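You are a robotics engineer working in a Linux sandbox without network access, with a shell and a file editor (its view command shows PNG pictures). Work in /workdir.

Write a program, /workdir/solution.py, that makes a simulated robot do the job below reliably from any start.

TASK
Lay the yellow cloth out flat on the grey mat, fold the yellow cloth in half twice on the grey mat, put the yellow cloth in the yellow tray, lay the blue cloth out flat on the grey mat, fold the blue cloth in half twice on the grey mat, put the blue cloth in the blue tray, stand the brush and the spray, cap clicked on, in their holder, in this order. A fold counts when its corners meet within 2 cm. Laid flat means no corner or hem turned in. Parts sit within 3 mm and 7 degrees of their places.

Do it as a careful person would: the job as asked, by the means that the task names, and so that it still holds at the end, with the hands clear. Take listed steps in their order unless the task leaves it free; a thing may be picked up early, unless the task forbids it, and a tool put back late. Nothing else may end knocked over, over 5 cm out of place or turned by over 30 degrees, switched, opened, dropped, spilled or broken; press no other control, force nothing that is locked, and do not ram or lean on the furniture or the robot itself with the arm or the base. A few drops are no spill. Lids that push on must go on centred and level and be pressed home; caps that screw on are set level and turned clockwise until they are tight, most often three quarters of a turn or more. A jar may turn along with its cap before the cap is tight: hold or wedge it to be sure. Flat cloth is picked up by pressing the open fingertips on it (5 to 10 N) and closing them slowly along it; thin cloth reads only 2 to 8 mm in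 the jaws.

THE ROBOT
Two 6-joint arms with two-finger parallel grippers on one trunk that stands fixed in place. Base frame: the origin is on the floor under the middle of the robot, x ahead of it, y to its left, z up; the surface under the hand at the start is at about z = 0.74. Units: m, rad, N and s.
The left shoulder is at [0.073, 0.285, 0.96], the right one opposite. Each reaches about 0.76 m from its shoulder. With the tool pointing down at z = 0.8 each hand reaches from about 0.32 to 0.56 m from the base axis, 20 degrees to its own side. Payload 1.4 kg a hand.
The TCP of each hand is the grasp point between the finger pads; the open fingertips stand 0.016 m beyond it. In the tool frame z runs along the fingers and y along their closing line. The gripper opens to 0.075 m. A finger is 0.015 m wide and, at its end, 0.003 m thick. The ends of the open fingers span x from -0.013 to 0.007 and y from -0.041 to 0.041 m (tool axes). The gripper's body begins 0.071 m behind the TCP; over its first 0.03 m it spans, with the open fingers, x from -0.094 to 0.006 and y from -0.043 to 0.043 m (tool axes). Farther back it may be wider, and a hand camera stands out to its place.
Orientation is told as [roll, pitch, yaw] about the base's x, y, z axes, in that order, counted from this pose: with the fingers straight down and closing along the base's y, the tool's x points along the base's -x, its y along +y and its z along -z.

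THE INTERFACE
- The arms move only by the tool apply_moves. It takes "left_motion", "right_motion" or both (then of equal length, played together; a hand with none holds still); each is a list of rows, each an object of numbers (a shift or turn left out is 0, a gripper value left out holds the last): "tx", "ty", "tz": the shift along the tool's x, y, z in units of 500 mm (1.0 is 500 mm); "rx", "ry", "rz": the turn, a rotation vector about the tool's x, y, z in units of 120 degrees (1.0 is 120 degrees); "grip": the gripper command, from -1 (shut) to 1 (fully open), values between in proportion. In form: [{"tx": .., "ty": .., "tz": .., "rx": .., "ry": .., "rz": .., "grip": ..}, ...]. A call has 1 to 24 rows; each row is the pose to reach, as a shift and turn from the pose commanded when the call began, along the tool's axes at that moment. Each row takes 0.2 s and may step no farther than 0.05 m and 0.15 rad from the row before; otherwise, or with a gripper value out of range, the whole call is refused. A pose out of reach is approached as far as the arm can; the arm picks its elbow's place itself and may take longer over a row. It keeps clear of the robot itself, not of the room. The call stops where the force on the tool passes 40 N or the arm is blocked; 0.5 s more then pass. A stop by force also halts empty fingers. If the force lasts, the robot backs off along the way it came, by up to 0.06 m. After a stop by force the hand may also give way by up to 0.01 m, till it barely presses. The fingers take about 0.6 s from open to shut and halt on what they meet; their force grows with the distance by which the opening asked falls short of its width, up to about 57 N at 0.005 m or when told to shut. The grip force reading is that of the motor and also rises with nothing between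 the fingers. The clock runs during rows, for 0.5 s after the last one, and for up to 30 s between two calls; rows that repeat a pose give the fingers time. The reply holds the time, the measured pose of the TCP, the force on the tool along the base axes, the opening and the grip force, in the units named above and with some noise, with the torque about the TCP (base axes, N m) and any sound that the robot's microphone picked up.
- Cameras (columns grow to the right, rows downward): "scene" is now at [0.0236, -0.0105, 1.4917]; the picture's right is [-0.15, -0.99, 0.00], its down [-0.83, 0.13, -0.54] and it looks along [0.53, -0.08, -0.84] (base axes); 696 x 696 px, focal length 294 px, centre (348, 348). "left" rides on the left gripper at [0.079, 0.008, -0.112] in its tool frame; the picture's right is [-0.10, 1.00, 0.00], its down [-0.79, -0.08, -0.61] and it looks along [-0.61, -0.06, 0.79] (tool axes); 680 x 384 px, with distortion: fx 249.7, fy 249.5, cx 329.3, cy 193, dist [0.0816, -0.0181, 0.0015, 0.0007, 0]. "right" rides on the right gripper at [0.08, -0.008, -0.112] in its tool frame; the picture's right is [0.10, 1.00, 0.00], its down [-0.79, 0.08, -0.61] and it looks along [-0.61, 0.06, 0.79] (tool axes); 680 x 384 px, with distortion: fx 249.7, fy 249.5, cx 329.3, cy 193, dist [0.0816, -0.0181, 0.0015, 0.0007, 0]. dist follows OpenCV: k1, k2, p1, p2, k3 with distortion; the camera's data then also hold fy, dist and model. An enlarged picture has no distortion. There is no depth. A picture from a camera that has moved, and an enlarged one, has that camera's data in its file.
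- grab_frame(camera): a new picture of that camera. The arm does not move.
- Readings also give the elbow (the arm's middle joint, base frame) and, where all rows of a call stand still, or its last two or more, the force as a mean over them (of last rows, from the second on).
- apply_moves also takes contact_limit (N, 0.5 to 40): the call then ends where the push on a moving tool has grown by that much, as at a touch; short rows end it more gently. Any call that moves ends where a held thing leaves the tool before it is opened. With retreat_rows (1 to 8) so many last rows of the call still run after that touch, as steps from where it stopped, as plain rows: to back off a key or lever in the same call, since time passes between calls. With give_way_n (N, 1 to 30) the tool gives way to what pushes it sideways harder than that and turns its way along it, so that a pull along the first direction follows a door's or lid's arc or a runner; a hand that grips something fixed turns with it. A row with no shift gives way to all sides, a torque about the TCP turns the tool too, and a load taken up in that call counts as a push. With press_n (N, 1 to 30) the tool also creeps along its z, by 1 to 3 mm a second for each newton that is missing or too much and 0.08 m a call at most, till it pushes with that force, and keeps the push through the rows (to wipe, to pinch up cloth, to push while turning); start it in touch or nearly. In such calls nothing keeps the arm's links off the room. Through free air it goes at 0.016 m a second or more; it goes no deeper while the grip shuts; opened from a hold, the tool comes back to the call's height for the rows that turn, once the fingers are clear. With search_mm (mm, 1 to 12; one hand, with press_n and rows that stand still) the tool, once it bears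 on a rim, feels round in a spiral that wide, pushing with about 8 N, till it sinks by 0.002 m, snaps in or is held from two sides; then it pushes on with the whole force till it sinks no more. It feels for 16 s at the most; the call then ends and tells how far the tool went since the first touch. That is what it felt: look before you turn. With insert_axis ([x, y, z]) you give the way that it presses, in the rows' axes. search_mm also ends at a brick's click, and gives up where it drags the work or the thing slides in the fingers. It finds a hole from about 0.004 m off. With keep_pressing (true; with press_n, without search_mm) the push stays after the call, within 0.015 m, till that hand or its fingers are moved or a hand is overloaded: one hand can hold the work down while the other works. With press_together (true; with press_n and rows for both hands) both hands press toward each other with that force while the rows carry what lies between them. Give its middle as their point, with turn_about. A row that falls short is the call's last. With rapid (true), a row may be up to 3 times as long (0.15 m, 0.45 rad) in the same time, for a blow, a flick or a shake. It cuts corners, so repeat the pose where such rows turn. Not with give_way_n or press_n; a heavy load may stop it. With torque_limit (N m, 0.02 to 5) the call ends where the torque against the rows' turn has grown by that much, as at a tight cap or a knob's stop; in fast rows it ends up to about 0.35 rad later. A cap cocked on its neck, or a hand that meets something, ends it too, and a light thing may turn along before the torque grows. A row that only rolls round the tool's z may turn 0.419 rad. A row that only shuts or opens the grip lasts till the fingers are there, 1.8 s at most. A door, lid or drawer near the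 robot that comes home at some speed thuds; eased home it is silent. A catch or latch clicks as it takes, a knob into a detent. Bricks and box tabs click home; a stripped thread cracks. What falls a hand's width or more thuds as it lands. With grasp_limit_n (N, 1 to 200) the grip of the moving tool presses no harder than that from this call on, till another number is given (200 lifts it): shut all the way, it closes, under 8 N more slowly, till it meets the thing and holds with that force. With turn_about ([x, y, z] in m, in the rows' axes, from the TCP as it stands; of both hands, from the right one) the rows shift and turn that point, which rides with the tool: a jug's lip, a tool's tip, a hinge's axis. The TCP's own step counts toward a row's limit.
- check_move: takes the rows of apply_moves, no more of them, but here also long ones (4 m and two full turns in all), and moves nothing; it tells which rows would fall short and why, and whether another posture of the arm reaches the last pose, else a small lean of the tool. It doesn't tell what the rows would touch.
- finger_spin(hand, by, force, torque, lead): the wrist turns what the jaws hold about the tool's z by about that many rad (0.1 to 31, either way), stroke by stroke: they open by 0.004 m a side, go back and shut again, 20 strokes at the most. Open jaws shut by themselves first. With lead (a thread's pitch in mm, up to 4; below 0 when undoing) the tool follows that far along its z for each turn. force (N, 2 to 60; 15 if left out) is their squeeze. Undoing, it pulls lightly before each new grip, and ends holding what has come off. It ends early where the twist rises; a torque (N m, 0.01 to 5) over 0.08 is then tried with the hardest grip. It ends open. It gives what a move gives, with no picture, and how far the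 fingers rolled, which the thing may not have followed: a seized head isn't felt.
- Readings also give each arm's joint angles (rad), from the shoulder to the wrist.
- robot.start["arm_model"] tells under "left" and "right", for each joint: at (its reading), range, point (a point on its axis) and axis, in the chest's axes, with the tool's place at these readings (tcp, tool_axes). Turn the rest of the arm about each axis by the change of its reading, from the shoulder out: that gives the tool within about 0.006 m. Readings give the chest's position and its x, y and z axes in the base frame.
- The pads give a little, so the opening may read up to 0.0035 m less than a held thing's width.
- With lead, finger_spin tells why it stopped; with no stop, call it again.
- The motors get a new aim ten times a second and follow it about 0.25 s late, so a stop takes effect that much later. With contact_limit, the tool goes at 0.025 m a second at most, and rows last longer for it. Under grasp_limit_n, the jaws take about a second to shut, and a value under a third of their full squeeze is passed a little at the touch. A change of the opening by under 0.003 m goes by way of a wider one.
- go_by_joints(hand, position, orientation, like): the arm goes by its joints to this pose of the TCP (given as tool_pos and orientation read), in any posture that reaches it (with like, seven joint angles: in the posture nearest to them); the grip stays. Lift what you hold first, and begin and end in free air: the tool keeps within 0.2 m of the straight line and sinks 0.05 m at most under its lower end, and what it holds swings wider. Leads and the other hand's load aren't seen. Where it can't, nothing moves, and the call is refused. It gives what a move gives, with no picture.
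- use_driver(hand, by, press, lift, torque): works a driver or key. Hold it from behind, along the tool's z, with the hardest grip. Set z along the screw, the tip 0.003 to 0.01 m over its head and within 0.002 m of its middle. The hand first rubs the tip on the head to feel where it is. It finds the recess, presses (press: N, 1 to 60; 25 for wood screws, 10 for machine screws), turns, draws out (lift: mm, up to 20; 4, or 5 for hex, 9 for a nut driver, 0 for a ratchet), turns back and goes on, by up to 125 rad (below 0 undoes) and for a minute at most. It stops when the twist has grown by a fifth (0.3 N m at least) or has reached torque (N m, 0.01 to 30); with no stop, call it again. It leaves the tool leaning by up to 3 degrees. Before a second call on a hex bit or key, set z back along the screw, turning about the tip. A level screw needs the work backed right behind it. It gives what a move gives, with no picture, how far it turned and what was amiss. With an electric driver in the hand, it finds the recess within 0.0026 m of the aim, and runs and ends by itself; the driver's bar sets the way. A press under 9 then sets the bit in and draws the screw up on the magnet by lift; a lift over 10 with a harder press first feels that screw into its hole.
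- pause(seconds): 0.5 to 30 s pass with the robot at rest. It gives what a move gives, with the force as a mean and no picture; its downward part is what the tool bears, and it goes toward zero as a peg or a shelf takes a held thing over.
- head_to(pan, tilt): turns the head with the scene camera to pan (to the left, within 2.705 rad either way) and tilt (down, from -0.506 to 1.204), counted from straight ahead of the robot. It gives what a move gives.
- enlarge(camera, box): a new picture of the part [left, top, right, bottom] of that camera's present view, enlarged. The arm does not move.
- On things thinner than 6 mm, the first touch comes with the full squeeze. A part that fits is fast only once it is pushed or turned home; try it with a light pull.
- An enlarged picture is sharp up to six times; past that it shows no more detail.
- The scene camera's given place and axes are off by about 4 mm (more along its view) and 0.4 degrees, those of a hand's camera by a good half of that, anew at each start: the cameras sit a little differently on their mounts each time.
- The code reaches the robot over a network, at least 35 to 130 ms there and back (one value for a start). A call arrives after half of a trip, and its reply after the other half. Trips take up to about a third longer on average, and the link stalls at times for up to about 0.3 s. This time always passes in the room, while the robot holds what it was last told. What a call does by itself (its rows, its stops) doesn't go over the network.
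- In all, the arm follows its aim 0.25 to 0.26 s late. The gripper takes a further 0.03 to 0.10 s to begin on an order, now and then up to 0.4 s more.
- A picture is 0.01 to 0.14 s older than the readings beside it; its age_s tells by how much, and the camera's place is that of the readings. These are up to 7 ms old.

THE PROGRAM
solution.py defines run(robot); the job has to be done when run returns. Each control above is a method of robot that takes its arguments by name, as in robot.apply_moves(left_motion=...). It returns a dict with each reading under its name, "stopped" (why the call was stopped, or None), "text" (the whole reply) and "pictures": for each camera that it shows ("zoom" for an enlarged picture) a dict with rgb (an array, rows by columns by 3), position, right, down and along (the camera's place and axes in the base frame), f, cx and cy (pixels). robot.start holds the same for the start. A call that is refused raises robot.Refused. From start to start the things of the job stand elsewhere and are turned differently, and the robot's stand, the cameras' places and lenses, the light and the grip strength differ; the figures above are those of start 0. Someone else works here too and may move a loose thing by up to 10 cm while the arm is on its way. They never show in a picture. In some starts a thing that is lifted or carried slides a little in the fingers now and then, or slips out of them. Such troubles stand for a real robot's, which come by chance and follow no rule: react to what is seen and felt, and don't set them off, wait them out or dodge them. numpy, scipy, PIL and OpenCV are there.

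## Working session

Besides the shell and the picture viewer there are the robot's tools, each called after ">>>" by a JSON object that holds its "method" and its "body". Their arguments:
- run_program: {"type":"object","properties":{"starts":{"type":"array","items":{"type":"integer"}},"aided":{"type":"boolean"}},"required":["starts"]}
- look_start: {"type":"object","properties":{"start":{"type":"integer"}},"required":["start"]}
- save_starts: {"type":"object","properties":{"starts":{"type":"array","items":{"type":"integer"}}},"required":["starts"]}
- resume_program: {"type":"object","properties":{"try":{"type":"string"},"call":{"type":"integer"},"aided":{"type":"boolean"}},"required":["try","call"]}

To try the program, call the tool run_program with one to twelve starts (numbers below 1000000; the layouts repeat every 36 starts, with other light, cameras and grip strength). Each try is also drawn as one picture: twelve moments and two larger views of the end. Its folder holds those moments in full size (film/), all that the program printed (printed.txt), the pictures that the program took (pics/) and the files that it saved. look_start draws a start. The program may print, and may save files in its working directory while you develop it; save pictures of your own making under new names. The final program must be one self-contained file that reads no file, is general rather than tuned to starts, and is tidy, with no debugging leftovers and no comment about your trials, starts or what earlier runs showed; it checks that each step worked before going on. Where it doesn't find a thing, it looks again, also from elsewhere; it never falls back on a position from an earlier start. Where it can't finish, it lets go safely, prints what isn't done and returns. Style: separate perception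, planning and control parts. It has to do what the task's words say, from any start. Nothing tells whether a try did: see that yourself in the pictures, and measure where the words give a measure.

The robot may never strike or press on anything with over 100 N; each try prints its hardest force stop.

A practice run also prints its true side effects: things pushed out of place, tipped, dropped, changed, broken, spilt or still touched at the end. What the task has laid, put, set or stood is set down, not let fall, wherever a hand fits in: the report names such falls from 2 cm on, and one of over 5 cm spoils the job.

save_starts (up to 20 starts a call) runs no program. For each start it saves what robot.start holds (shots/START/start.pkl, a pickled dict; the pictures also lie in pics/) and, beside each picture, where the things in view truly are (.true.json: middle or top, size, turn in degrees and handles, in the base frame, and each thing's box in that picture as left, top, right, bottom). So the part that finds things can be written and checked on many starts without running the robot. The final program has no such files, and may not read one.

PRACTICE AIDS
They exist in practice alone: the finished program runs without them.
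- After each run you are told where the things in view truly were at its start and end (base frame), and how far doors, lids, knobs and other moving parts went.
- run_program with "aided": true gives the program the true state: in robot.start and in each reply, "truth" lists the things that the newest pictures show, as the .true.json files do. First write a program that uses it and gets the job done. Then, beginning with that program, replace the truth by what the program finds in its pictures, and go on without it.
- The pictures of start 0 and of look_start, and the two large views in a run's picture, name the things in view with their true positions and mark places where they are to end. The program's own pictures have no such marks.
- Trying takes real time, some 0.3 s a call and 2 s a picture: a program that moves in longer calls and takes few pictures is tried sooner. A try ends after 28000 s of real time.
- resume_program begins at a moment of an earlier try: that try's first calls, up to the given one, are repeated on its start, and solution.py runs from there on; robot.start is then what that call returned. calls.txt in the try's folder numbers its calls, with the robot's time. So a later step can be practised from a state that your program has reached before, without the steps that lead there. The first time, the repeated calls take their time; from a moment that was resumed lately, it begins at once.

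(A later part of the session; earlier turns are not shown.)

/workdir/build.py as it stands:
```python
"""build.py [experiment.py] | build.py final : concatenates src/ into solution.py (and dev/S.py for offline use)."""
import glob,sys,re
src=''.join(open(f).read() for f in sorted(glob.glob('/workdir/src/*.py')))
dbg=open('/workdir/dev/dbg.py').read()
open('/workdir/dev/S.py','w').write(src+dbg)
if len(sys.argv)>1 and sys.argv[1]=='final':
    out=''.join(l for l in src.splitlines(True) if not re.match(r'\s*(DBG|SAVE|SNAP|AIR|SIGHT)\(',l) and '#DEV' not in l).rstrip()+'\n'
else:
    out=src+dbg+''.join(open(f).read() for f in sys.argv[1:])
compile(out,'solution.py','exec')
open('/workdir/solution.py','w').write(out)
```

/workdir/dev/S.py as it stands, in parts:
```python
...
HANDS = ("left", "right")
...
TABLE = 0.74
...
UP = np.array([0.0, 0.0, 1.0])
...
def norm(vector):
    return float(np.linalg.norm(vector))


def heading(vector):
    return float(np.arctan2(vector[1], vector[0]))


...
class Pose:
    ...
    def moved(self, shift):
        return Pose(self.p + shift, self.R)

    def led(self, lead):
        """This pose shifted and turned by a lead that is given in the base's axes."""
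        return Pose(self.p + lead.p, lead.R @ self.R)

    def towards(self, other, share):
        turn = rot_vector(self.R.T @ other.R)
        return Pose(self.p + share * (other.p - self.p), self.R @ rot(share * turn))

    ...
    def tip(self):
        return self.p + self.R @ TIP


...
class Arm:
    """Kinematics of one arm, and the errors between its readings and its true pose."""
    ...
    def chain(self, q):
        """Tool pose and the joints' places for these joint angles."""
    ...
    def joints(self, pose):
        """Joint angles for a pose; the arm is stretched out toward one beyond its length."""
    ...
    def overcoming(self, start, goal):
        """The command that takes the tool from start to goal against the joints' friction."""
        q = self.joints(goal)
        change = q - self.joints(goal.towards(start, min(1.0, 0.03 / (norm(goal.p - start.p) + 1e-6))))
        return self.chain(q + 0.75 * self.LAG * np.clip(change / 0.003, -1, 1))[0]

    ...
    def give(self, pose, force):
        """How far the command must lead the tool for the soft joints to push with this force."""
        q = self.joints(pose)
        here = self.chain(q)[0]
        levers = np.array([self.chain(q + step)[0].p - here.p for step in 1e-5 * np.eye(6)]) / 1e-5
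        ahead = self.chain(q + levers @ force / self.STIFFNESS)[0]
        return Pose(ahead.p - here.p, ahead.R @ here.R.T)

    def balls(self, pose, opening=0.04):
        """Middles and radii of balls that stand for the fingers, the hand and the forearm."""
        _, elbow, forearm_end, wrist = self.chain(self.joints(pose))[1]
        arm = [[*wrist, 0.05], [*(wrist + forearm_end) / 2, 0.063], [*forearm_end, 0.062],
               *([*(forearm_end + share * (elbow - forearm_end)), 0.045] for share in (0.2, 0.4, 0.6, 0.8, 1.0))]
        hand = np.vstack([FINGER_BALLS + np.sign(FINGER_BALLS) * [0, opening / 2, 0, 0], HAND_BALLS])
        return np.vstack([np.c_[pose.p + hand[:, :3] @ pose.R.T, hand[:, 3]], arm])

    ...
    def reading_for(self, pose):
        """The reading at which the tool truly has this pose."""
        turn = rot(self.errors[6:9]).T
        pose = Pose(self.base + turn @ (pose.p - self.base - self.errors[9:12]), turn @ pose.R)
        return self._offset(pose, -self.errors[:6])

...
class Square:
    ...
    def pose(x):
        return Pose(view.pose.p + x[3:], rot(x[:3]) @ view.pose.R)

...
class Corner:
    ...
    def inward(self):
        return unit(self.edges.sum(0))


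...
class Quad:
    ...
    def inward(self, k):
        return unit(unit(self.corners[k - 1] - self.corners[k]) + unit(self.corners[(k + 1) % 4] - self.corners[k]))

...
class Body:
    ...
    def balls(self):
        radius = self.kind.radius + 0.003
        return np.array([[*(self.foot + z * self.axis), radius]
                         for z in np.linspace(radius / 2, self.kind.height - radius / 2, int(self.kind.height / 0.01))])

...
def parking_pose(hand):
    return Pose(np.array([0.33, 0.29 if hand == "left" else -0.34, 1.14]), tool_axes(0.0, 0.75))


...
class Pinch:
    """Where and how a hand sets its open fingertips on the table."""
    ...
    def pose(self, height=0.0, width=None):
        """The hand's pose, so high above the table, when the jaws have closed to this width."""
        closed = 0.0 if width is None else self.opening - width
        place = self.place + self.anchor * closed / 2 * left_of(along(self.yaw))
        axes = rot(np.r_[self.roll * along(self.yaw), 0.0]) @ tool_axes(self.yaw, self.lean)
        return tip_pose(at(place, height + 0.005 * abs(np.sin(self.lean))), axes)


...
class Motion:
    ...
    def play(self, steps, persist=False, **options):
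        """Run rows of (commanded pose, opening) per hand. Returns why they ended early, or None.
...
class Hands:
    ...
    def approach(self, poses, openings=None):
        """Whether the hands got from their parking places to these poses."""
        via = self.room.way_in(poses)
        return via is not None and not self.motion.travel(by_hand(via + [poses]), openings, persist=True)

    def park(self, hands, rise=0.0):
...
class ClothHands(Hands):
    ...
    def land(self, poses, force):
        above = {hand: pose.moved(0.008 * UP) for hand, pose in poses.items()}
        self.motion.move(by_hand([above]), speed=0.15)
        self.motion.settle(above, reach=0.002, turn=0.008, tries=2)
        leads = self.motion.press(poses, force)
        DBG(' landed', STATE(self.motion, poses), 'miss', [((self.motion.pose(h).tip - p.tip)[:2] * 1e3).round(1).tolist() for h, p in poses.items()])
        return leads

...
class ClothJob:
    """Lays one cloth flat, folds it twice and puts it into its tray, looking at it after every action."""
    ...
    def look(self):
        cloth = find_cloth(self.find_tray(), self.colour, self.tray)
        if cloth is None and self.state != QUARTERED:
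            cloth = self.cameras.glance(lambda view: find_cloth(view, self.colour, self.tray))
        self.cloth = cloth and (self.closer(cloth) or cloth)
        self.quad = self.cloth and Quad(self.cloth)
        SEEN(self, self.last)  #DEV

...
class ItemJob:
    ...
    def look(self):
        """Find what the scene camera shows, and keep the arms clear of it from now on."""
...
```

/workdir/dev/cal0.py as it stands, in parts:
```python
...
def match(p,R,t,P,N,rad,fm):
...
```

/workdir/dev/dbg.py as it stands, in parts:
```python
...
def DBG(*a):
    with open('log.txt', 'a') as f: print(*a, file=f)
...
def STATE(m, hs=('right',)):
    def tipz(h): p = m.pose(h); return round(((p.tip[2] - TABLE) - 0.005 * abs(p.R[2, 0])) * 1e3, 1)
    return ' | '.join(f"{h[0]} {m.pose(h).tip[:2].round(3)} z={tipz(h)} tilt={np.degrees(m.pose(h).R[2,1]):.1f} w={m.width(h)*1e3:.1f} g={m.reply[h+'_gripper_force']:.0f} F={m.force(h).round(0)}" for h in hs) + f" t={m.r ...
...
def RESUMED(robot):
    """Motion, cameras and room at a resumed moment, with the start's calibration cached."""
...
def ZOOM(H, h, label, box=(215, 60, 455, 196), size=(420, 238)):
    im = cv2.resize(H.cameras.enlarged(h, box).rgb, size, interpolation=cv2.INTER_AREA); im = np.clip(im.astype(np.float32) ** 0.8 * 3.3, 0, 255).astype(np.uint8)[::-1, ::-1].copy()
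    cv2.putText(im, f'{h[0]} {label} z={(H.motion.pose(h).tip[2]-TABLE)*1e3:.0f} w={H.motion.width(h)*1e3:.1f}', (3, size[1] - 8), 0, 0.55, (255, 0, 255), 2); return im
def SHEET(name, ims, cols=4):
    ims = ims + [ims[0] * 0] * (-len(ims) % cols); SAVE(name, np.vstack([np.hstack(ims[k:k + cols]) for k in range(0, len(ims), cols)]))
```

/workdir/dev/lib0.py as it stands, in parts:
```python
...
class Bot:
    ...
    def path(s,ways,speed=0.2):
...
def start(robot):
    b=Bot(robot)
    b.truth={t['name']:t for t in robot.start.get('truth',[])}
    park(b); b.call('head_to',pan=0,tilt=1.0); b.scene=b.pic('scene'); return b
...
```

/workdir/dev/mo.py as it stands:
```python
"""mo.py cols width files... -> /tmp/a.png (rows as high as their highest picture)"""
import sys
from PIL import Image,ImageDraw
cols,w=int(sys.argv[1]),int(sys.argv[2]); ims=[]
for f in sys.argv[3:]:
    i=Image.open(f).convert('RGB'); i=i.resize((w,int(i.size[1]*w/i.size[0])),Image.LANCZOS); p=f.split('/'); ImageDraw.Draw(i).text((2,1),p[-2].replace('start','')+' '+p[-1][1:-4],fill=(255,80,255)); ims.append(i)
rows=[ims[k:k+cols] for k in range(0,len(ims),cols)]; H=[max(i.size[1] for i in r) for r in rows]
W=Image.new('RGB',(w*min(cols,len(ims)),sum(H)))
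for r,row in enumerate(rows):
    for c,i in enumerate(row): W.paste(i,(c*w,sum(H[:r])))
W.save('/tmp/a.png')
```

```bash
cd /workdir && f() { grep -E "^#($2) " runs/024_start$1/texts.txt | grep apply_moves | sed -E 's/right_[a-z_ ]*: [^|]*\|//g' | cut -c1-420; }; echo 13; head -1 runs/024_start13/log.txt | cut -c1-100; f 13 '19[0-9]|20[0-6]'; echo 1;  head -1 runs/024_start1/log.txt | cut -c1-100; f 1 '18[3-9]|19[0-9]|200'; echo 7; f 7 '20[6-9]'
```

```text
13
left 7 sightings, last err [-0.31 -0.14  0.02] [-0.4 -0.1 -0.6] True
#190 apply_moves rows=3 dt=1.4 time_s: 252.6 | left_tool_pos: [0.4858, 0.1964, 0.7632] | left_force: [-5.1, 1.2, 1.5] | left_gripper_width: 0.0021 | left_gripper_force: 54.1 | left_joint angles: [0.314, 0.935, 0.0, 1.337, 0.901, 1.522, -1.237] |      left joints allow a turn about the tool's z of: [0.698, -3.491] | right joints allow a turn about the tool's z of: [2.967, -1.047]
#191 apply_moves rows=1 dt=0.8 time_s: 253.4 | left_tool_pos: [0.4881, 0.1973, 0.7665] | left_force: [9.2, -3.4, -2.2] | left_gripper_width: 0.0021 | left_gripper_force: 53.9 | left_joint angles: [0.307, 0.913, 0.0, 1.361, 0.874, 1.513, -1.25] |      left joints allow a turn about the tool's z of: [0.698, -3.491] | right joints allow a turn about the tool's z of: [2.967, -1.047]
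#192 apply_moves rows=3 dt=1.2 time_s: 254.6 | left_tool_pos: [0.4823, 0.1978, 0.7608] | left_force: [0.5, -1.1, 2.5] | left_gripper_width: 0.0021 | left_gripper_force: 53.7 | left_joint angles: [0.307, 0.895, 0.0, 1.417, 0.829, 1.504, -1.25] |      left joints allow a turn about the tool's z of: [0.698, -3.491] | right joints allow a turn about the tool's z of: [2.967, -1.047]
#193 apply_moves rows=11 dt=2.8 time_s: 257.4 | left_tool_pos: [0.4414, 0.2022, 0.7576] | left_force: [3.5, -1.5, 2.0] | left_gripper_width: 0.0443 | left_gripper_force: 0.1 | left_joint angles: [0.33, 0.773, 0.0, 1.67, 0.7, 1.511, -1.227] |      left joints allow a turn about the tool's z of: [0.698, -3.491] | right joints allow a turn about the tool's z of: [2.967, -1.222]
#196 apply_moves rows=3 dt=1.4 time_s: 258.8 | left_tool_pos: [0.442, 0.2032, 0.8062] | left_force: [6.5, -1.7, -2.6] | left_gripper_width: 0.0445 | left_gripper_force: 0.0 | left_joint angles: [0.328, 0.677, 0.0, 1.616, 0.852, 1.51, -1.229] |      left joints allow a turn about the tool's z of: [0.698, -3.491] | right joints allow a turn about the tool's z of: [2.967, -1.222]
#197 apply_moves rows=12 dt=3.2 time_s: 262.0 | left_tool_pos: [0.3403, 0.289, 1.1315] | left_force: [-0.4, 0.4, -2.1] | left_gripper_width: 0.0445 | left_gripper_force: 0.1 | left_joint angles: [0.075, -0.288, 0.0, 1.553, 1.182, 1.648, 0.066] |      left joints allow a turn about the tool's z of: [2.269, -2.094] | right joints allow a turn about the tool's z of: [2.269, -1.92]
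#200 apply_moves rows=11 dt=3.8 time_s: 265.8 | left_tool_pos: [0.5562, 0.1633, 0.7562] | left_force: [4.0, 1.6, 18.9] | left_gripper_width: 0.0403 | left_gripper_force: 0.1 | left_joint angles: [0.255, 1.299, 0.0, 0.635, 1.079, 1.44, -0.342] |      left joints allow a turn about the tool's z of: [1.745, -2.443]
#202 apply_moves rows=5 dt=1.9 time_s: 267.7 | left_tool_pos: [0.5585, 0.1627, 0.7558] | left_force: [-4.7, 2.8, 19.5] | left_gripper_width: 0.0403 | left_gripper_force: 0.1 | left_joint angles: [0.257, 1.29, 0.0, 0.653, 1.056, 1.443, -0.344] |      left joints allow a turn about the tool's z of: [1.571, -2.443]
#203 apply_moves rows=1 dt=0.8 time_s: 268.5 | left_tool_pos: [0.5575, 0.1631, 0.7565] | left_force: [-5.8, 3.0, 10.9] | left_gripper_width: 0.0402 | left_gripper_force: 0.2 | left_joint angles: [0.257, 1.3, 0.0, 0.627, 1.082, 1.438, -0.37] |      left joints allow a turn about the tool's z of: [1.571, -2.443]
#204 apply_moves rows=1 dt=0.7 time_s: 269.2 | left_tool_pos: [0.5568, 0.1627, 0.7568] | left_force: [-3.2, 2.9, 10.5] | left_gripper_width: 0.0404 | left_gripper_force: 0.7 | left_joint angles: [0.257, 1.288, 0.0, 0.651, 1.066, 1.438, -0.367] |      left joints allow a turn about the tool's z of: [1.745, -2.443]
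#205 apply_moves rows=7 dt=2.2 time_s: 271.4 | left_tool_pos: [0.5423, 0.1674, 0.7535] | left_force: [-8.5, 2.8, 1.6] | left_gripper_width: 0.0404 | left_gripper_force: 0.1 | left_joint angles: [0.258, 1.325, 0.0, 0.597, 1.157, 1.454, -0.332] |      left joints allow a turn about the tool's z of: [1.745, -2.443] | stops so far: 1, the hardest at 41 N | stopped in row 7 (left hand): the force on the tool passed its li
#206 apply_moves rows=11 dt=1.5 time_s: 272.9 | left_tool_pos: [0.5374, 0.1705, 0.7531] | left_force: [3.7, -0.2, 2.0] | left_gripper_width: 0.0345 | left_gripper_force: 0.0 | left_joint angles: [0.26, 1.351, 0.0, 0.548, 1.211, 1.473, -0.328] |      left joints allow a turn about the tool's z of: [1.745, -2.443] | stops so far: 2, the hardest at 45 N | stopped in row 5 (left hand): the force on the tool passed its li
1
left 7 sightings, last err [-0.8  -0.93  0.27] [-3.4  2.7 -3.9] True
#183 apply_moves rows=8 dt=2.2 time_s: 240.4 | left_tool_pos: [0.4386, 0.1832, 0.7563] | left_force: [2.4, -0.3, 6.3] | left_gripper_width: 0.0003 | left_gripper_force: 46.1 | left_joint angles: [0.293, 0.747, 0.0, 1.716, 0.511, 1.545, -0.049] |      left joints allow a turn about the tool's z of: [2.094, -2.094] | right joints allow a turn about the tool's z of: [2.793, -1.396]
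#184 apply_moves rows=4 dt=1.4 time_s: 241.8 | left_tool_pos: [0.4369, 0.1838, 0.7667] | left_force: [-4.3, 1.7, -0.8] | left_gripper_width: 0.0003 | left_gripper_force: 45.3 | left_joint angles: [0.291, 0.723, 0.0, 1.709, 0.552, 1.541, -0.049] |      left joints allow a turn about the tool's z of: [2.094, -2.094] | right joints allow a turn about the tool's z of: [2.618, -1.396]
#185 apply_moves rows=2 dt=1.0 time_s: 242.8 | left_tool_pos: [0.4369, 0.1848, 0.8057] | left_force: [-1.5, -0.1, -3.1] | left_gripper_width: 0.0003 | left_gripper_force: 46.5 | left_joint angles: [0.29, 0.648, 0.0, 1.663, 0.677, 1.541, -0.051] |      left joints allow a turn about the tool's z of: [2.094, -2.094] | right joints allow a turn about the tool's z of: [2.618, -1.396]
#186 apply_moves rows=12 dt=3.1 time_s: 245.9 | left_tool_pos: [0.3423, 0.2861, 1.131] | left_force: [2.2, -1.6, 1.5] | left_gripper_width: 0.0003 | left_gripper_force: 46.1 | left_joint angles: [0.059, -0.291, 0.0, 1.562, 1.166, 1.585, -0.007] |      left joints allow a turn about the tool's z of: [2.094, -2.094] | right joints allow a turn about the tool's z of: [2.443, -1.92]
#189 apply_moves rows=12 dt=4.3 time_s: 250.2 | left_tool_pos: [0.5567, 0.1924, 0.761] | left_force: [5.4, -2.6, -0.3] | left_gripper_width: 0.0442 | left_gripper_force: 0.0 | left_joint angles: [0.387, 1.319, 0.0, 0.667, 1.299, 1.854, -1.758] |      left joints allow a turn about the tool's z of: [0.175, -0.175] | right joints allow a turn about the tool's z of: [2.793, -1.222] | stops so far: 1, the hardest at 40 N
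#190 apply_moves rows=1 dt=0.9 time_s: 251.1 | left_tool_pos: [0.5551, 0.1933, 0.7624] | left_force: [-10.5, 4.6, 2.1] | left_gripper_width: 0.0442 | left_gripper_force: 0.0 | left_joint angles: [0.387, 1.314, 0.0, 0.675, 1.302, 1.855, -1.756] |      left joints allow a turn about the tool's z of: [0.175, -0.175] | right joints allow a turn about the tool's z of: [2.793, -1.222] | stops so far: 1, the hardest at 40 N
#191 apply_moves rows=2 dt=1.1 time_s: 252.2 | left_tool_pos: [0.5338, 0.204, 0.7914] | left_force: [11.4, -5.9, -1.2] | left_gripper_width: 0.0442 | left_gripper_force: 0.0 | left_joint angles: [0.382, 1.262, 0.0, 0.674, 1.452, 1.854, -1.758] |      left joints allow a turn about the tool's z of: [0.175, -0.175] | right joints allow a turn about the tool's z of: [2.793, -1.222] | stops so far: 1, the hardest at 40 N
#192 apply_moves rows=12 dt=3.1 time_s: 255.3 | left_tool_pos: [0.3404, 0.2864, 1.1363] | left_force: [1.2, -0.7, 3.0] | left_gripper_width: 0.0442 | left_gripper_force: 0.1 | left_joint angles: [0.066, -0.283, 0.0, 1.529, 1.194, 1.602, 0.003] |      left joints allow a turn about the tool's z of: [2.094, -2.094] | right joints allow a turn about the tool's z of: [2.443, -1.92] | stops so far: 1, the hardest at 40 N
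#195 apply_moves rows=12 dt=5.5 time_s: 260.8 | left_tool_pos: [0.5555, 0.1925, 0.7599] | left_force: [-0.9, -0.1, 6.3] | left_gripper_width: 0.0439 | left_gripper_force: 0.0 | left_joint angles: [0.389, 1.328, 0.0, 0.656, 1.314, 1.859, -1.784] |      left joints allow a turn about the tool's z of: [0.175, -0.175] | right joints allow a turn about the tool's z of: [2.793, -1.222] | stops so far: 1, the hardest at 40 
#197 apply_moves rows=3 dt=1.6 time_s: 262.4 | left_tool_pos: [0.5672, 0.1893, 0.7577] | left_force: [3.9, -2.2, 7.9] | left_gripper_width: 0.0437 | left_gripper_force: 0.1 | left_joint angles: [0.396, 1.34, 0.0, 0.648, 1.262, 1.892, -1.777] |      left joints allow a turn about the tool's z of: [0.175, -0.175] | right joints allow a turn about the tool's z of: [2.967, -1.222] | stops so far: 1, the hardest at 40 N
#198 apply_moves rows=1 dt=0.9 time_s: 263.3 | left_tool_pos: [0.5687, 0.1912, 0.7573] | left_force: [0.5, -1.5, 9.4] | left_gripper_width: 0.0437 | left_gripper_force: 0.0 | left_joint angles: [0.396, 1.34, 0.0, 0.654, 1.251, 1.906, -1.78] |      left joints allow a turn about the tool's z of: [0.175, -0.175] | right joints allow a turn about the tool's z of: [2.967, -1.222] | stops so far: 1, the hardest at 40 N
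#199 apply_moves rows=1 dt=0.8 time_s: 264.1 | left_tool_pos: [0.571, 0.1909, 0.757] | left_force: [-9.6, 3.2, 9.6] | left_gripper_width: 0.0441 | left_gripper_force: 0.0 | left_joint angles: [0.398, 1.34, 0.0, 0.66, 1.237, 1.92, -1.787] |      left joints allow a turn about the tool's z of: [0.175, -0.175] | stops so far: 1, the hardest at 40 N
#200 apply_moves rows=5 dt=1.8 time_s: 265.9 | left_tool_pos: [0.5692, 0.1913, 0.7521] | left_force: [0.1, -1.5, 27.8] | left_gripper_width: 0.0437 | left_gripper_force: 0.1 | left_joint angles: [0.401, 1.375, 0.0, 0.614, 1.267, 1.927, -1.766] |      left joints allow a turn about the tool's z of: [0.175, -0.175] | right joints allow a turn about the tool's z of: [2.967, -1.222] | stops so far: 1, the hardest at 40 N
7
#206 apply_moves rows=3 dt=1.3 time_s: 267.5 | left_tool_pos: [0.5239, 0.1228, 0.7576] | left_force: [11.1, -1.8, -3.0] | left_gripper_width: 0.0022 | left_gripper_force: 6.7 | left_joint angles: [0.218, 1.018, 0.0, 1.253, 0.731, 0.885, -1.302] |      left joints allow a turn about the tool's z of: [0.698, -3.491] | right joints allow a turn about the tool's z of: [2.967, -1.047]
#207 apply_moves rows=1 dt=0.7 time_s: 268.2 | left_tool_pos: [0.5239, 0.1246, 0.7559] | left_force: [-0.6, -0.1, 1.0] | left_gripper_width: 0.0022 | left_gripper_force: 6.7 | left_joint angles: [0.215, 1.03, 0.0, 1.234, 0.75, 0.887, -1.302] |      left joints allow a turn about the tool's z of: [0.698, -3.491] | right joints allow a turn about the tool's z of: [2.967, -1.047]
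#208 apply_moves rows=3 dt=1.2 time_s: 269.4 | left_tool_pos: [0.5309, 0.1241, 0.7542] | left_force: [-7.1, 0.6, 7.2] | left_gripper_width: 0.0021 | left_gripper_force: 7.3 | left_joint angles: [0.211, 1.072, 0.0, 1.162, 0.791, 0.88, -1.311] |      left joints allow a turn about the tool's z of: [0.698, -3.491] | right joints allow a turn about the tool's z of: [2.967, -1.047]
#209 apply_moves rows=13 dt=3.6 time_s: 273.0 | left_tool_pos: [0.5505, 0.1135, 0.7557] | left_force: [8.1, -0.6, 1.0] | left_gripper_width: 0.0436 | left_gripper_force: 0.0 | left_joint angles: [0.166, 1.389, 0.0, 0.583, 1.194, 0.674, -1.37] |      left joints allow a turn about the tool's z of: [0.698, -0.175] | right joints allow a turn about the tool's z of: [0.175, -1.047] | stops so far: 1 | stopped in row 13 (
```

```bash
cd /workdir && cat > /tmp/t.py <<'EOF'
import sys; sys.path.insert(0,'/workdir/dev'); from S import *
a=Arm('left')
for place,yaw,lean in (([0.626,0.132],-0.6,0.5),([0.626,0.132],-0.3,0.6),([0.55,0.13],-0.3,0.3),([0.45,0.13],-1.5,0.1),([0.32,0.13],-0.5,0.1)):
    p=Pinch(np.array(place),yaw,lean).pose(0.04); q1=a.joints(p); q0=a.joints(parking_pose('left'))
    print(q1.round(2),[int((a.chain(q)[0].tip[2]-TABLE)*1e3) for q in np.linspace(q0,q1,14)])
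EOF
python3 /tmp/t.py
```

```text
[ 0.26  1.15  0.81  0.7   1.41 -0.3 ] [388, 382, 372, 358, 341, 320, 295, 267, 236, 202, 165, 126, 85, 42]
[ 0.29  1.01  1.13  0.4   1.56 -0.01] [388, 379, 368, 352, 334, 312, 287, 259, 229, 196, 160, 122, 83, 42]
[0.33 0.99 1.08 0.77 1.58 0.03] [388, 377, 364, 347, 328, 305, 280, 252, 222, 190, 155, 118, 80, 41]
[ 0.46  0.78  1.47  0.84  1.48 -1.03] [388, 371, 352, 331, 308, 284, 257, 230, 201, 171, 139, 107, 74, 40]
[0.57 0.44 2.05 0.55 1.58 0.07] [388, 365, 341, 315, 289, 261, 233, 205, 176, 148, 120, 92, 66, 40]
```

```bash
cd /workdir && cat > /tmp/t.py <<'EOF'
import glob,re,numpy as np
rows=[]
for f in glob.glob('runs/02[14]_start*/texts.txt'):
    for l in open(f):
        m=re.match(r'#(\d+) apply_moves rows=(\d+) dt=([\d.]+)',l)
        if not m: continue
        for h in ('left','right'):
            q=re.search(h+r'_joint angles: \[(.*?)\]',l); p=re.search(h+r'_tool_pos: \[(.*?)\]',l); F=re.search(h+r'_force: \[(.*?)\]',l)
            if not q: continue
            q=[float(x) for x in q.group(1).split(',')]; p=[float(x) for x in p.group(1).split(',')]
            if q[3]<1.0 and int(m.group(2))>8 and h+' joints allow' in l: rows.append((q[3],f[5:16],m.group(1),h[0],m.group(2),round(float(m.group(3))-0.2*int(m.group(2))-0.6,1),p,round(np.pi-q[1]-q[3]-q[4],2),q[5],F.group(1)))
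for r in sorted(rows)[:45]: print(*r)
EOF
python3 /tmp/t.py | cut -c1-130; grep -h -E '^#(200) ' runs/024_start13/texts.txt | cut -c400-900; ls runs/024_start13/film
```

```text
0.504 024_start1/ 219 r 11 -0.0 [0.5112, -0.0201, 0.7545] 0.08 1.121 -1.8, 1.5, 25.3
0.539 021_start15 48 l 11 0.1 [0.5363, 0.0796, 0.7642] 0.08 2.285 2.8, -2.0, 2.3
0.548 024_start13 206 l 11 -1.3 [0.5374, 0.1705, 0.7531] 0.03 1.473 3.7, -0.2, 2.0
0.567 021_start15 66 l 11 -0.4 [0.5606, 0.0439, 0.7555] 0.25 2.194 -7.3, 5.1, 1.3
0.569 024_start7/ 209 r 13 0.4 [0.5606, -0.1125, 0.7594] 0.13 1.185 7.0, 2.3, 3.8
0.579 021_start12 54 l 11 0.5 [0.5161, -0.0682, 0.7601] 0.39 2.039 -0.4, 1.5, 2.7
0.583 024_start7/ 209 l 13 0.4 [0.5505, 0.1135, 0.7557] -0.02 0.674 8.1, -0.6, 1.0
0.59 024_start7/ 235 l 13 0.5 [0.6774, 0.1179, 0.962] 0.73 1.564 0.2, -0.6, 1.2
0.592 021_start7/ 50 l 11 0.2 [0.4262, -0.0668, 0.7643] 0.07 2.211 4.2, -6.0, 2.7
0.606 021_start7/ 71 l 11 -0.1 [0.481, -0.123, 0.753] 0.43 2.114 -4.7, 8.9, 14.7
0.607 021_start7/ 132 l 12 0.4 [0.4971, 0.0628, 0.796] -0.15 1.082 3.7, -2.0, 0.5
0.611 024_start9/ 121 l 11 -0.0 [0.5502, 0.1666, 0.757] 0.02 1.286 -2.4, -0.5, 14.4
0.613 024_start13 140 l 11 1.2 [0.589, 0.1452, 0.8031] 0.27 1.358 6.0, -1.0, 0.8
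0.621 021_start9/ 55 l 11 -0.0 [0.5216, -0.0575, 0.7535] 0.4 1.955 -1.7, 5.2, 16.0
0.627 021_start8/ 81 r 11 -0.0 [0.5514, -0.0786, 0.7611] 0.11 0.956 -7.4, -1.0, 8.6
0.628 024_start7/ 273 l 22 0.1 [0.5747, 0.0303, 0.7532] 0.19 1.445 -9.9, 6.5, 11.4
0.634 024_start13 161 l 15 0.1 [0.7195, 0.2058, 0.9409] 0.79 1.536 -4.1, -1.0, 1.8
0.635 021_start8/ 55 l 11 -0.0 [0.5213, -0.0833, 0.7617] 0.43 2.155 1.6, -0.3, 12.6
0.635 024_start13 200 l 11 1.0 [0.5562, 0.1633, 0.7562] 0.13 1.44 4.0, 1.6, 18.9
0.639 021_start4/ 95 l 11 -0.0 [0.4043, -0.1831, 0.7624] 0.43 1.977 -2.7, 7.5, 11.5
0.639 024_start15 135 l 11 0.2 [0.5562, 0.2639, 0.7578] -0.09 1.482 -6.1, -0.1, 10.7
0.639 024_start7/ 84 l 24 -0.0 [0.5785, 0.0196, 0.7541] 0.23 1.4 -0.4, 0.1, 6.3
0.646 024_start13 74 l 16 -0.0 [0.7177, 0.1989, 0.9372] 0.78 1.518 -9.3, -0.7, -0.1
0.649 021_start0/ 105 r 11 -0.0 [0.5264, -0.1147, 0.7573] -0.01 1.468 -13.8, -6.0, 2.9
0.656 024_start1/ 195 l 12 2.5 [0.5555, 0.1925, 0.7599] -0.16 1.859 -0.9, -0.1, 6.3
0.658 024_start1/ 244 r 11 -0.0 [0.5527, 0.0196, 0.7606] 0.35 0.937 -8.0, -2.6, 4.1
0.66 024_start1/ 202 l 9 -0.0 [0.5703, 0.1923, 0.7574] -0.09 1.894 -6.8, 3.6, 5.3
0.661 024_start13 46 l 20 0.1 [0.5593, 0.2261, 0.7615] 0.11 1.606 -12.7, 1.1, 4.5
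0.663 021_start4/ 113 l 11 -0.0 [0.64, 0.0805, 0.7589] 0.58 1.326 6.5, -2.8, 9.1
0.667 024_start1/ 189 l 12 1.3 [0.5567, 0.1924, 0.761] -0.14 1.854 5.4, -2.6, -0.3
0.668 021_start8/ 136 r 11 -0.0 [0.5416, -0.0677, 0.7615] 0.0 1.143 -8.2, -1.6, 4.9
0.672 021_start7/ 171 l 11 0.2 [0.6515, 0.3164, 0.7589] 0.41 1.593 -4.1, -0.2, 0.3
0.672 024_start7/ 132 l 17 0.3 [0.6733, 0.124, 0.9488] 0.75 1.506 -7.8, 1.3, -1.7
0.675 024_start0/ 117 r 11 -0.0 [0.5289, -0.123, 0.758] -0.01 1.459 -6.7, -2.6, 1.9
0.675 024_start1/ 62 l 15 0.2 [0.6103, 0.2174, 0.9321] 0.34 1.463 -10.8, 0.8, -1.6
0.675 024_start15 213 l 24 -0.0 [0.5471, 0.2731, 0.8152] -0.03 1.585 0.6, -0.9, 0.8
0.675 024_start7/ 123 l 12 1.2 [0.5419, 0.0895, 0.7687] -0.07 1.847 -6.3, 2.9, 0.0
0.679 024_start7/ 191 r 12 2.6 [0.5748, -0.1283, 0.7954] 0.19 1.145 -2.4, 0.3, -0.6
0.681 024_start15 117 l 13 1.6 [0.5646, 0.2553, 0.7871] -0.04 1.093 -4.1, 0.0, -0.2
0.681 024_start7/ 253 r 12 1.6 [0.5281, -0.1602, 0.7912] -0.02 1.522 -11.5, -4.5, 0.4
0.681 024_start9/ 255 l 12 0.6 [0.5828, 0.0401, 0.787] 0.4 1.161 -6.0, 2.9, 1.5
0.682 021_start1/ 146 l 20 0.1 [0.5896, 0.2033, 0.9913] 0.4 1.473 1.8, -1.3, 1.7
0.684 024_start13 122 l 15 0.0 [0.7179, 0.202, 0.9372] 0.79 1.527 -5.1, -1.8, 0.7
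0.684 024_start13 147 l 13 0.0 [0.6411, 0.2312, 0.7581] 0.43 1.628 -1.1, -0.5, 2.2
0.684 024_start13 41 l 13 2.6 [0.4605, -0.1212, 0.7965] 0.44 1.691 -1.9, 2.4, 0.8
0.264, -0.368, 0.0, 1.559, 1.112, 1.372, -0.162] | left joints allow a turn about the tool's z of: [1.745, -2.443]
00_0s.png
01_24s.png
02_39s.png
03_61s.png
04_83s.png
05_107s.png
06_129s.png
07_165s.png
08_195s.png
09_245s.png
10_290s.png
11_360s.png
```

```bash
cd /workdir && cat > /tmp/t.py <<'EOF'
import sys,re,glob; sys.path.insert(0,'/workdir/dev'); from S import *
A={h:Arm(h) for h in HANDS}
out=[]
for f in glob.glob('runs/02[1-9]_start*/texts.txt'):
  for l in open(f):
    if 'left_joint' not in l or 'right_joint' not in l: continue
    B={}
    for h in HANDS:
        q=[float(x) for x in re.search(h+r'_joint angles: \[(.*?)\]',l).group(1).split(',')]; del q[2]
        B[h]=A[h].balls(A[h].chain(np.array(q))[0],float(re.search(h+r'_gripper_width: ([-\d.]+)',l).group(1)))
    D=np.linalg.norm(B['left'][:,None,:3]-B['right'][:,:3],axis=-1)-B['left'][:,3:]-B['right'][:,3]
    i,j=np.unravel_index(D.argmin(),D.shape); bad='meet the other' in l or 'near the other' in l
    if bad or D.min()<0.016: out.append((round(D.min()*1e3,1),int(i),int(j),bad,f[5:16],l.split()[0]))
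print(len(B['left']))
for o in sorted(out)[:25]+[o for o in out if o[3]]: print(*o)
EOF
python3 /tmp/t.py
```

```text
46
4.7 15 24 False 021_start0/ #166
5.3 15 24 False 021_start0/ #167
6.5 14 3 False 024_start1/ #229
9.4 10 38 False 021_start2/ #113
9.5 10 38 False 021_start2/ #112
10.6 29 24 False 021_start24 #142
11.1 29 24 False 021_start24 #140
11.2 29 24 False 021_start24 #141
11.3 14 3 False 024_start1/ #230
12.1 24 10 False 021_start1/ #126
12.3 18 10 False 024_start13 #256
12.9 10 24 False 024_start13 #230
13.1 15 24 False 021_start0/ #163
13.5 10 29 False 024_start13 #231
13.5 24 15 False 024_start0/ #305
13.8 29 10 False 021_start24 #208
13.9 40 43 False 021_start8/ #142
14.2 11 28 False 021_start8/ #119
14.2 14 3 False 024_start1/ #228
14.2 29 24 False 021_start24 #139
14.2 38 29 False 024_start1/ #201
14.4 11 28 False 021_start8/ #120
14.7 10 24 False 021_start7/ #139
14.8 18 10 False 024_start13 #255
14.9 29 24 False 021_start24 #138
27.5 41 39 True 024_start24 #113
27.2 41 39 True 024_start24 #114
27.7 41 39 True 024_start24 #116
31.9 40 39 True 024_start24 #118
27.5 39 10 True 024_start24 #119
20.1 29 15 True 021_start12 #140
17.6 29 29 True 021_start2/ #109
28.8 10 24 True 021_start0/ #92
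21.5 38 24 True 024_start0/ #306
17.9 39 24 True 021_start8/ #207
```

```bash
cd /workdir && cat > dev/e17.py <<'EOF'
def DEV_HOOK(job): pass
def run(robot):
    try:
        m, c, room = RESUMED(robot)
        job = ClothJob(m, c, room, 'yellow', 1); job.look(); H = job.hands; q = job.quad
        k = int(q.corner_gaps.argmax()); corner, inward = q.corners[k], q.inward(k); DBG(corner, inward)
        h = 'left'; p = Pinch(corner + 0.04 * inward, heading(inward) - np.pi / 2, 0.1, 0.0); u = np.r_[inward, 0.0]
        H.approach({h: p.pose(0.04)}, {h: 0.0})
        leads = H.land({h: p.pose(0.001)}, 6); ims = [ZOOM(H, h, 'landed')]; arm = m.arms[h]; last = 0
        for d in (0.012, 0.024, 0.036, 0.048, 0.024, -0.004):
            s = np.sign(d - last); start = m.command[h]
            end = arm.overcoming(arm.reading_for(p.pose(0.001).moved(last * u)), arm.reading_for(p.pose(0.001).moved(d * u))).led(arm.give(p.pose(), 3.2 * s * u - 7 * UP))
            m.play({h: [(start.towards(end, (j + 1) / 3), 0.0) for j in range(3)]}); last = d
            DBG(d, STATE(m, [h]), (m.pose(h).tip - p.pose().tip) @ u); ims.append(ZOOM(H, h, f'd{d}'))
        SHEET('cure', ims)
        H.park([h], 0.04); job.look()
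    except Exception:
        import traceback; DBG(traceback.format_exc())
EOF
python3 build.py dev/e17.py
cat > dev/two.py <<'EOF'
"""two.py width 'cols files...' 'cols files...' : montages stacked -> /tmp/a.png"""
import sys,glob,subprocess
from PIL import Image
w=int(sys.argv[1]); ims=[]
for spec in sys.argv[2:]:
    cols,*pats=spec.split(); fs=[f for p in pats for f in sorted(glob.glob(p))]
    if fs: subprocess.run(['python3','/workdir/dev/mo.py',cols,str(w//int(cols)),*fs]); ims.append(Image.open('/tmp/a.png').copy())
W=Image.new('RGB',(max(i.size[0] for i in ims),sum(i.size[1] for i in ims))); y=0
for i in ims: W.paste(i,(0,y)); y+=i.size[1]
W.save('/tmp/a.png')
EOF
```

```text
(no output)
```

>>> {"method": "resume_program", "body": {"try": "024_start0", "call": 123}}

```text
start 0: the program ran to its end; ended at 182 s after 29 calls; force stops 0; side effects: none; picture: runs/031_start0/film.png
truly, at the start (base frame, m): yellow cloth middle [0.34, 0.263, 0.753]; grey mat top [0.433, 0.01, 0.74], turned -90.0 degrees; yellow tray top [0.573, 0.282, 0.744], turned -90.0 degrees; blue cloth middle [0.4, -0.291, 0.752]; blue tray top [0.573, -0.262, 0.744], turned -90.0 degrees; screen spray middle [0.371, -0.538, 0.786], turned -27.0 degrees; dust brush middle [0.495, -0.501, 0.787], turned 123.0 degrees; spray cap middle [0.325, -0.314, 0.754], turned 64.0 degrees; parcel box right front ear middle [0.297, -0.701, 0.741], turned to -0.0 degrees (shut 90.0, open 0.0); parcel box inner wall middle [0.418, -0.648, 0.741], turned to -0.0 degrees (shut 90.0, open 0.0); mended phone middle [0.468, -0.565, 0.748], turned -174.0 degrees; parcel box wall top middle [0.418, -0.675, 0.741], turned to -0.0 degrees (shut 90.0, open 0.0); parcel box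 front wall middle [0.418, -0.703, 0.741], turned to -0.0 degrees (shut 90.0, open 0.0); parcel box right side middle [0.297, -0.793, 0.741], turned to 0.0 degrees (shut 90.0, open 0.0); parcel box middle [0.418, -0.793, 0.741], turned -180.0 degrees
truly, at the end (base frame, m): yellow cloth middle [0.432, -0.001, 0.741]; grey mat top [0.433, 0.01, 0.74], turned -90.0 degrees; yellow tray top [0.573, 0.282, 0.744], turned -90.0 degrees; blue cloth middle [0.4, -0.291, 0.752]; blue tray top [0.573, -0.262, 0.744], turned -90.0 degrees; screen spray middle [0.371, -0.538, 0.786], turned -27.0 degrees; dust brush middle [0.495, -0.501, 0.787], turned 123.0 degrees; spray cap middle [0.325, -0.314, 0.754], turned 64.0 degrees
truly, parts that move: parcel box right front ear turns from 90 (shut) to 0 (open) degrees: -0 at the start, -0 to -0 on the way, -0 at the end; parcel box inner wall turns from 90 (shut) to 0 (open) degrees: -0 at the start, -0 to -0 on the way, -0 at the end; parcel box wall top turns from 90 (shut) to 0 (open) degrees: -0 at the start, -0 to -0 on the way, -0 at the end; parcel box front wall turns from 90 (shut) to 0 (open) degrees: -0 at the start, -0 to -0 on the way, -0 at the end; parcel box right side turns from 90 (shut) to 0 (open) degrees: 0 at the start, 0 to 0 on the way, 0 at the end
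```

```bash
cd /workdir; d=$(ls -d runs/* | tail -1); cat $d/log.txt; python3 dev/two.py 1400 "1 $d/d*_cure.jpg" "4 $d/d*_heap.jpg"
```

```text
/workdir/runs/031_start0 Square(middle=array([0.4346, 0.0114]), yaw=0.0) [#5 t=161.7 real=6]
SEEN yellow heap d002 A=628 len [252, 254, 242, 255] cgap [14, 3, 2, 1] hgap 6 tips [0.0, 1.0, 1.0, 0.9] over -31 [#7 t=161.7 real=10]
[ 0.3105 -0.1222] [0.7168 0.6972]
 landed l [ 0.341 -0.095] z=1.7 tilt=0.1 w=0.0 g=44 F=[ 4. -6.  5.] t=169.6 #12 miss [[1.8, -0.2]]
0.012 l [ 0.352 -0.082] z=1.0 tilt=0.2 w=0.0 g=44 F=[ 2. -8.  7.] t=170.9 #14 0.017754751786807767
0.024 l [ 0.36  -0.073] z=1.2 tilt=0.3 w=0.0 g=44 F=[ 2. -6.  9.] t=172.2 #16 0.029617903708877753
0.036 l [ 0.369 -0.065] z=1.1 tilt=0.4 w=0.0 g=44 F=[ 2. -4.  8.] t=173.5 #18 0.041935272928930116
0.048 l [ 0.378 -0.055] z=0.9 tilt=0.6 w=0.0 g=44 F=[ 1. -5.  8.] t=174.8 #20 0.055239190434231936
0.024 l [ 0.35  -0.079] z=0.8 tilt=0.1 w=0.0 g=43 F=[-4.  9.  8.] t=176.1 #22 0.01849259629690232
-0.004 l [ 0.33  -0.098] z=1.0 tilt=-0.3 w=0.0 g=44 F=[-3.  9.  8.] t=177.4 #24 -0.009305953039189943
SEEN yellow heap d005 A=640 len [256, 253, 249, 256] cgap [15, 2, 1, 1] hgap 2 tips [0.0, 1.0, 1.0, 0.9] over -28 [#29 t=182.0 real=57]
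```

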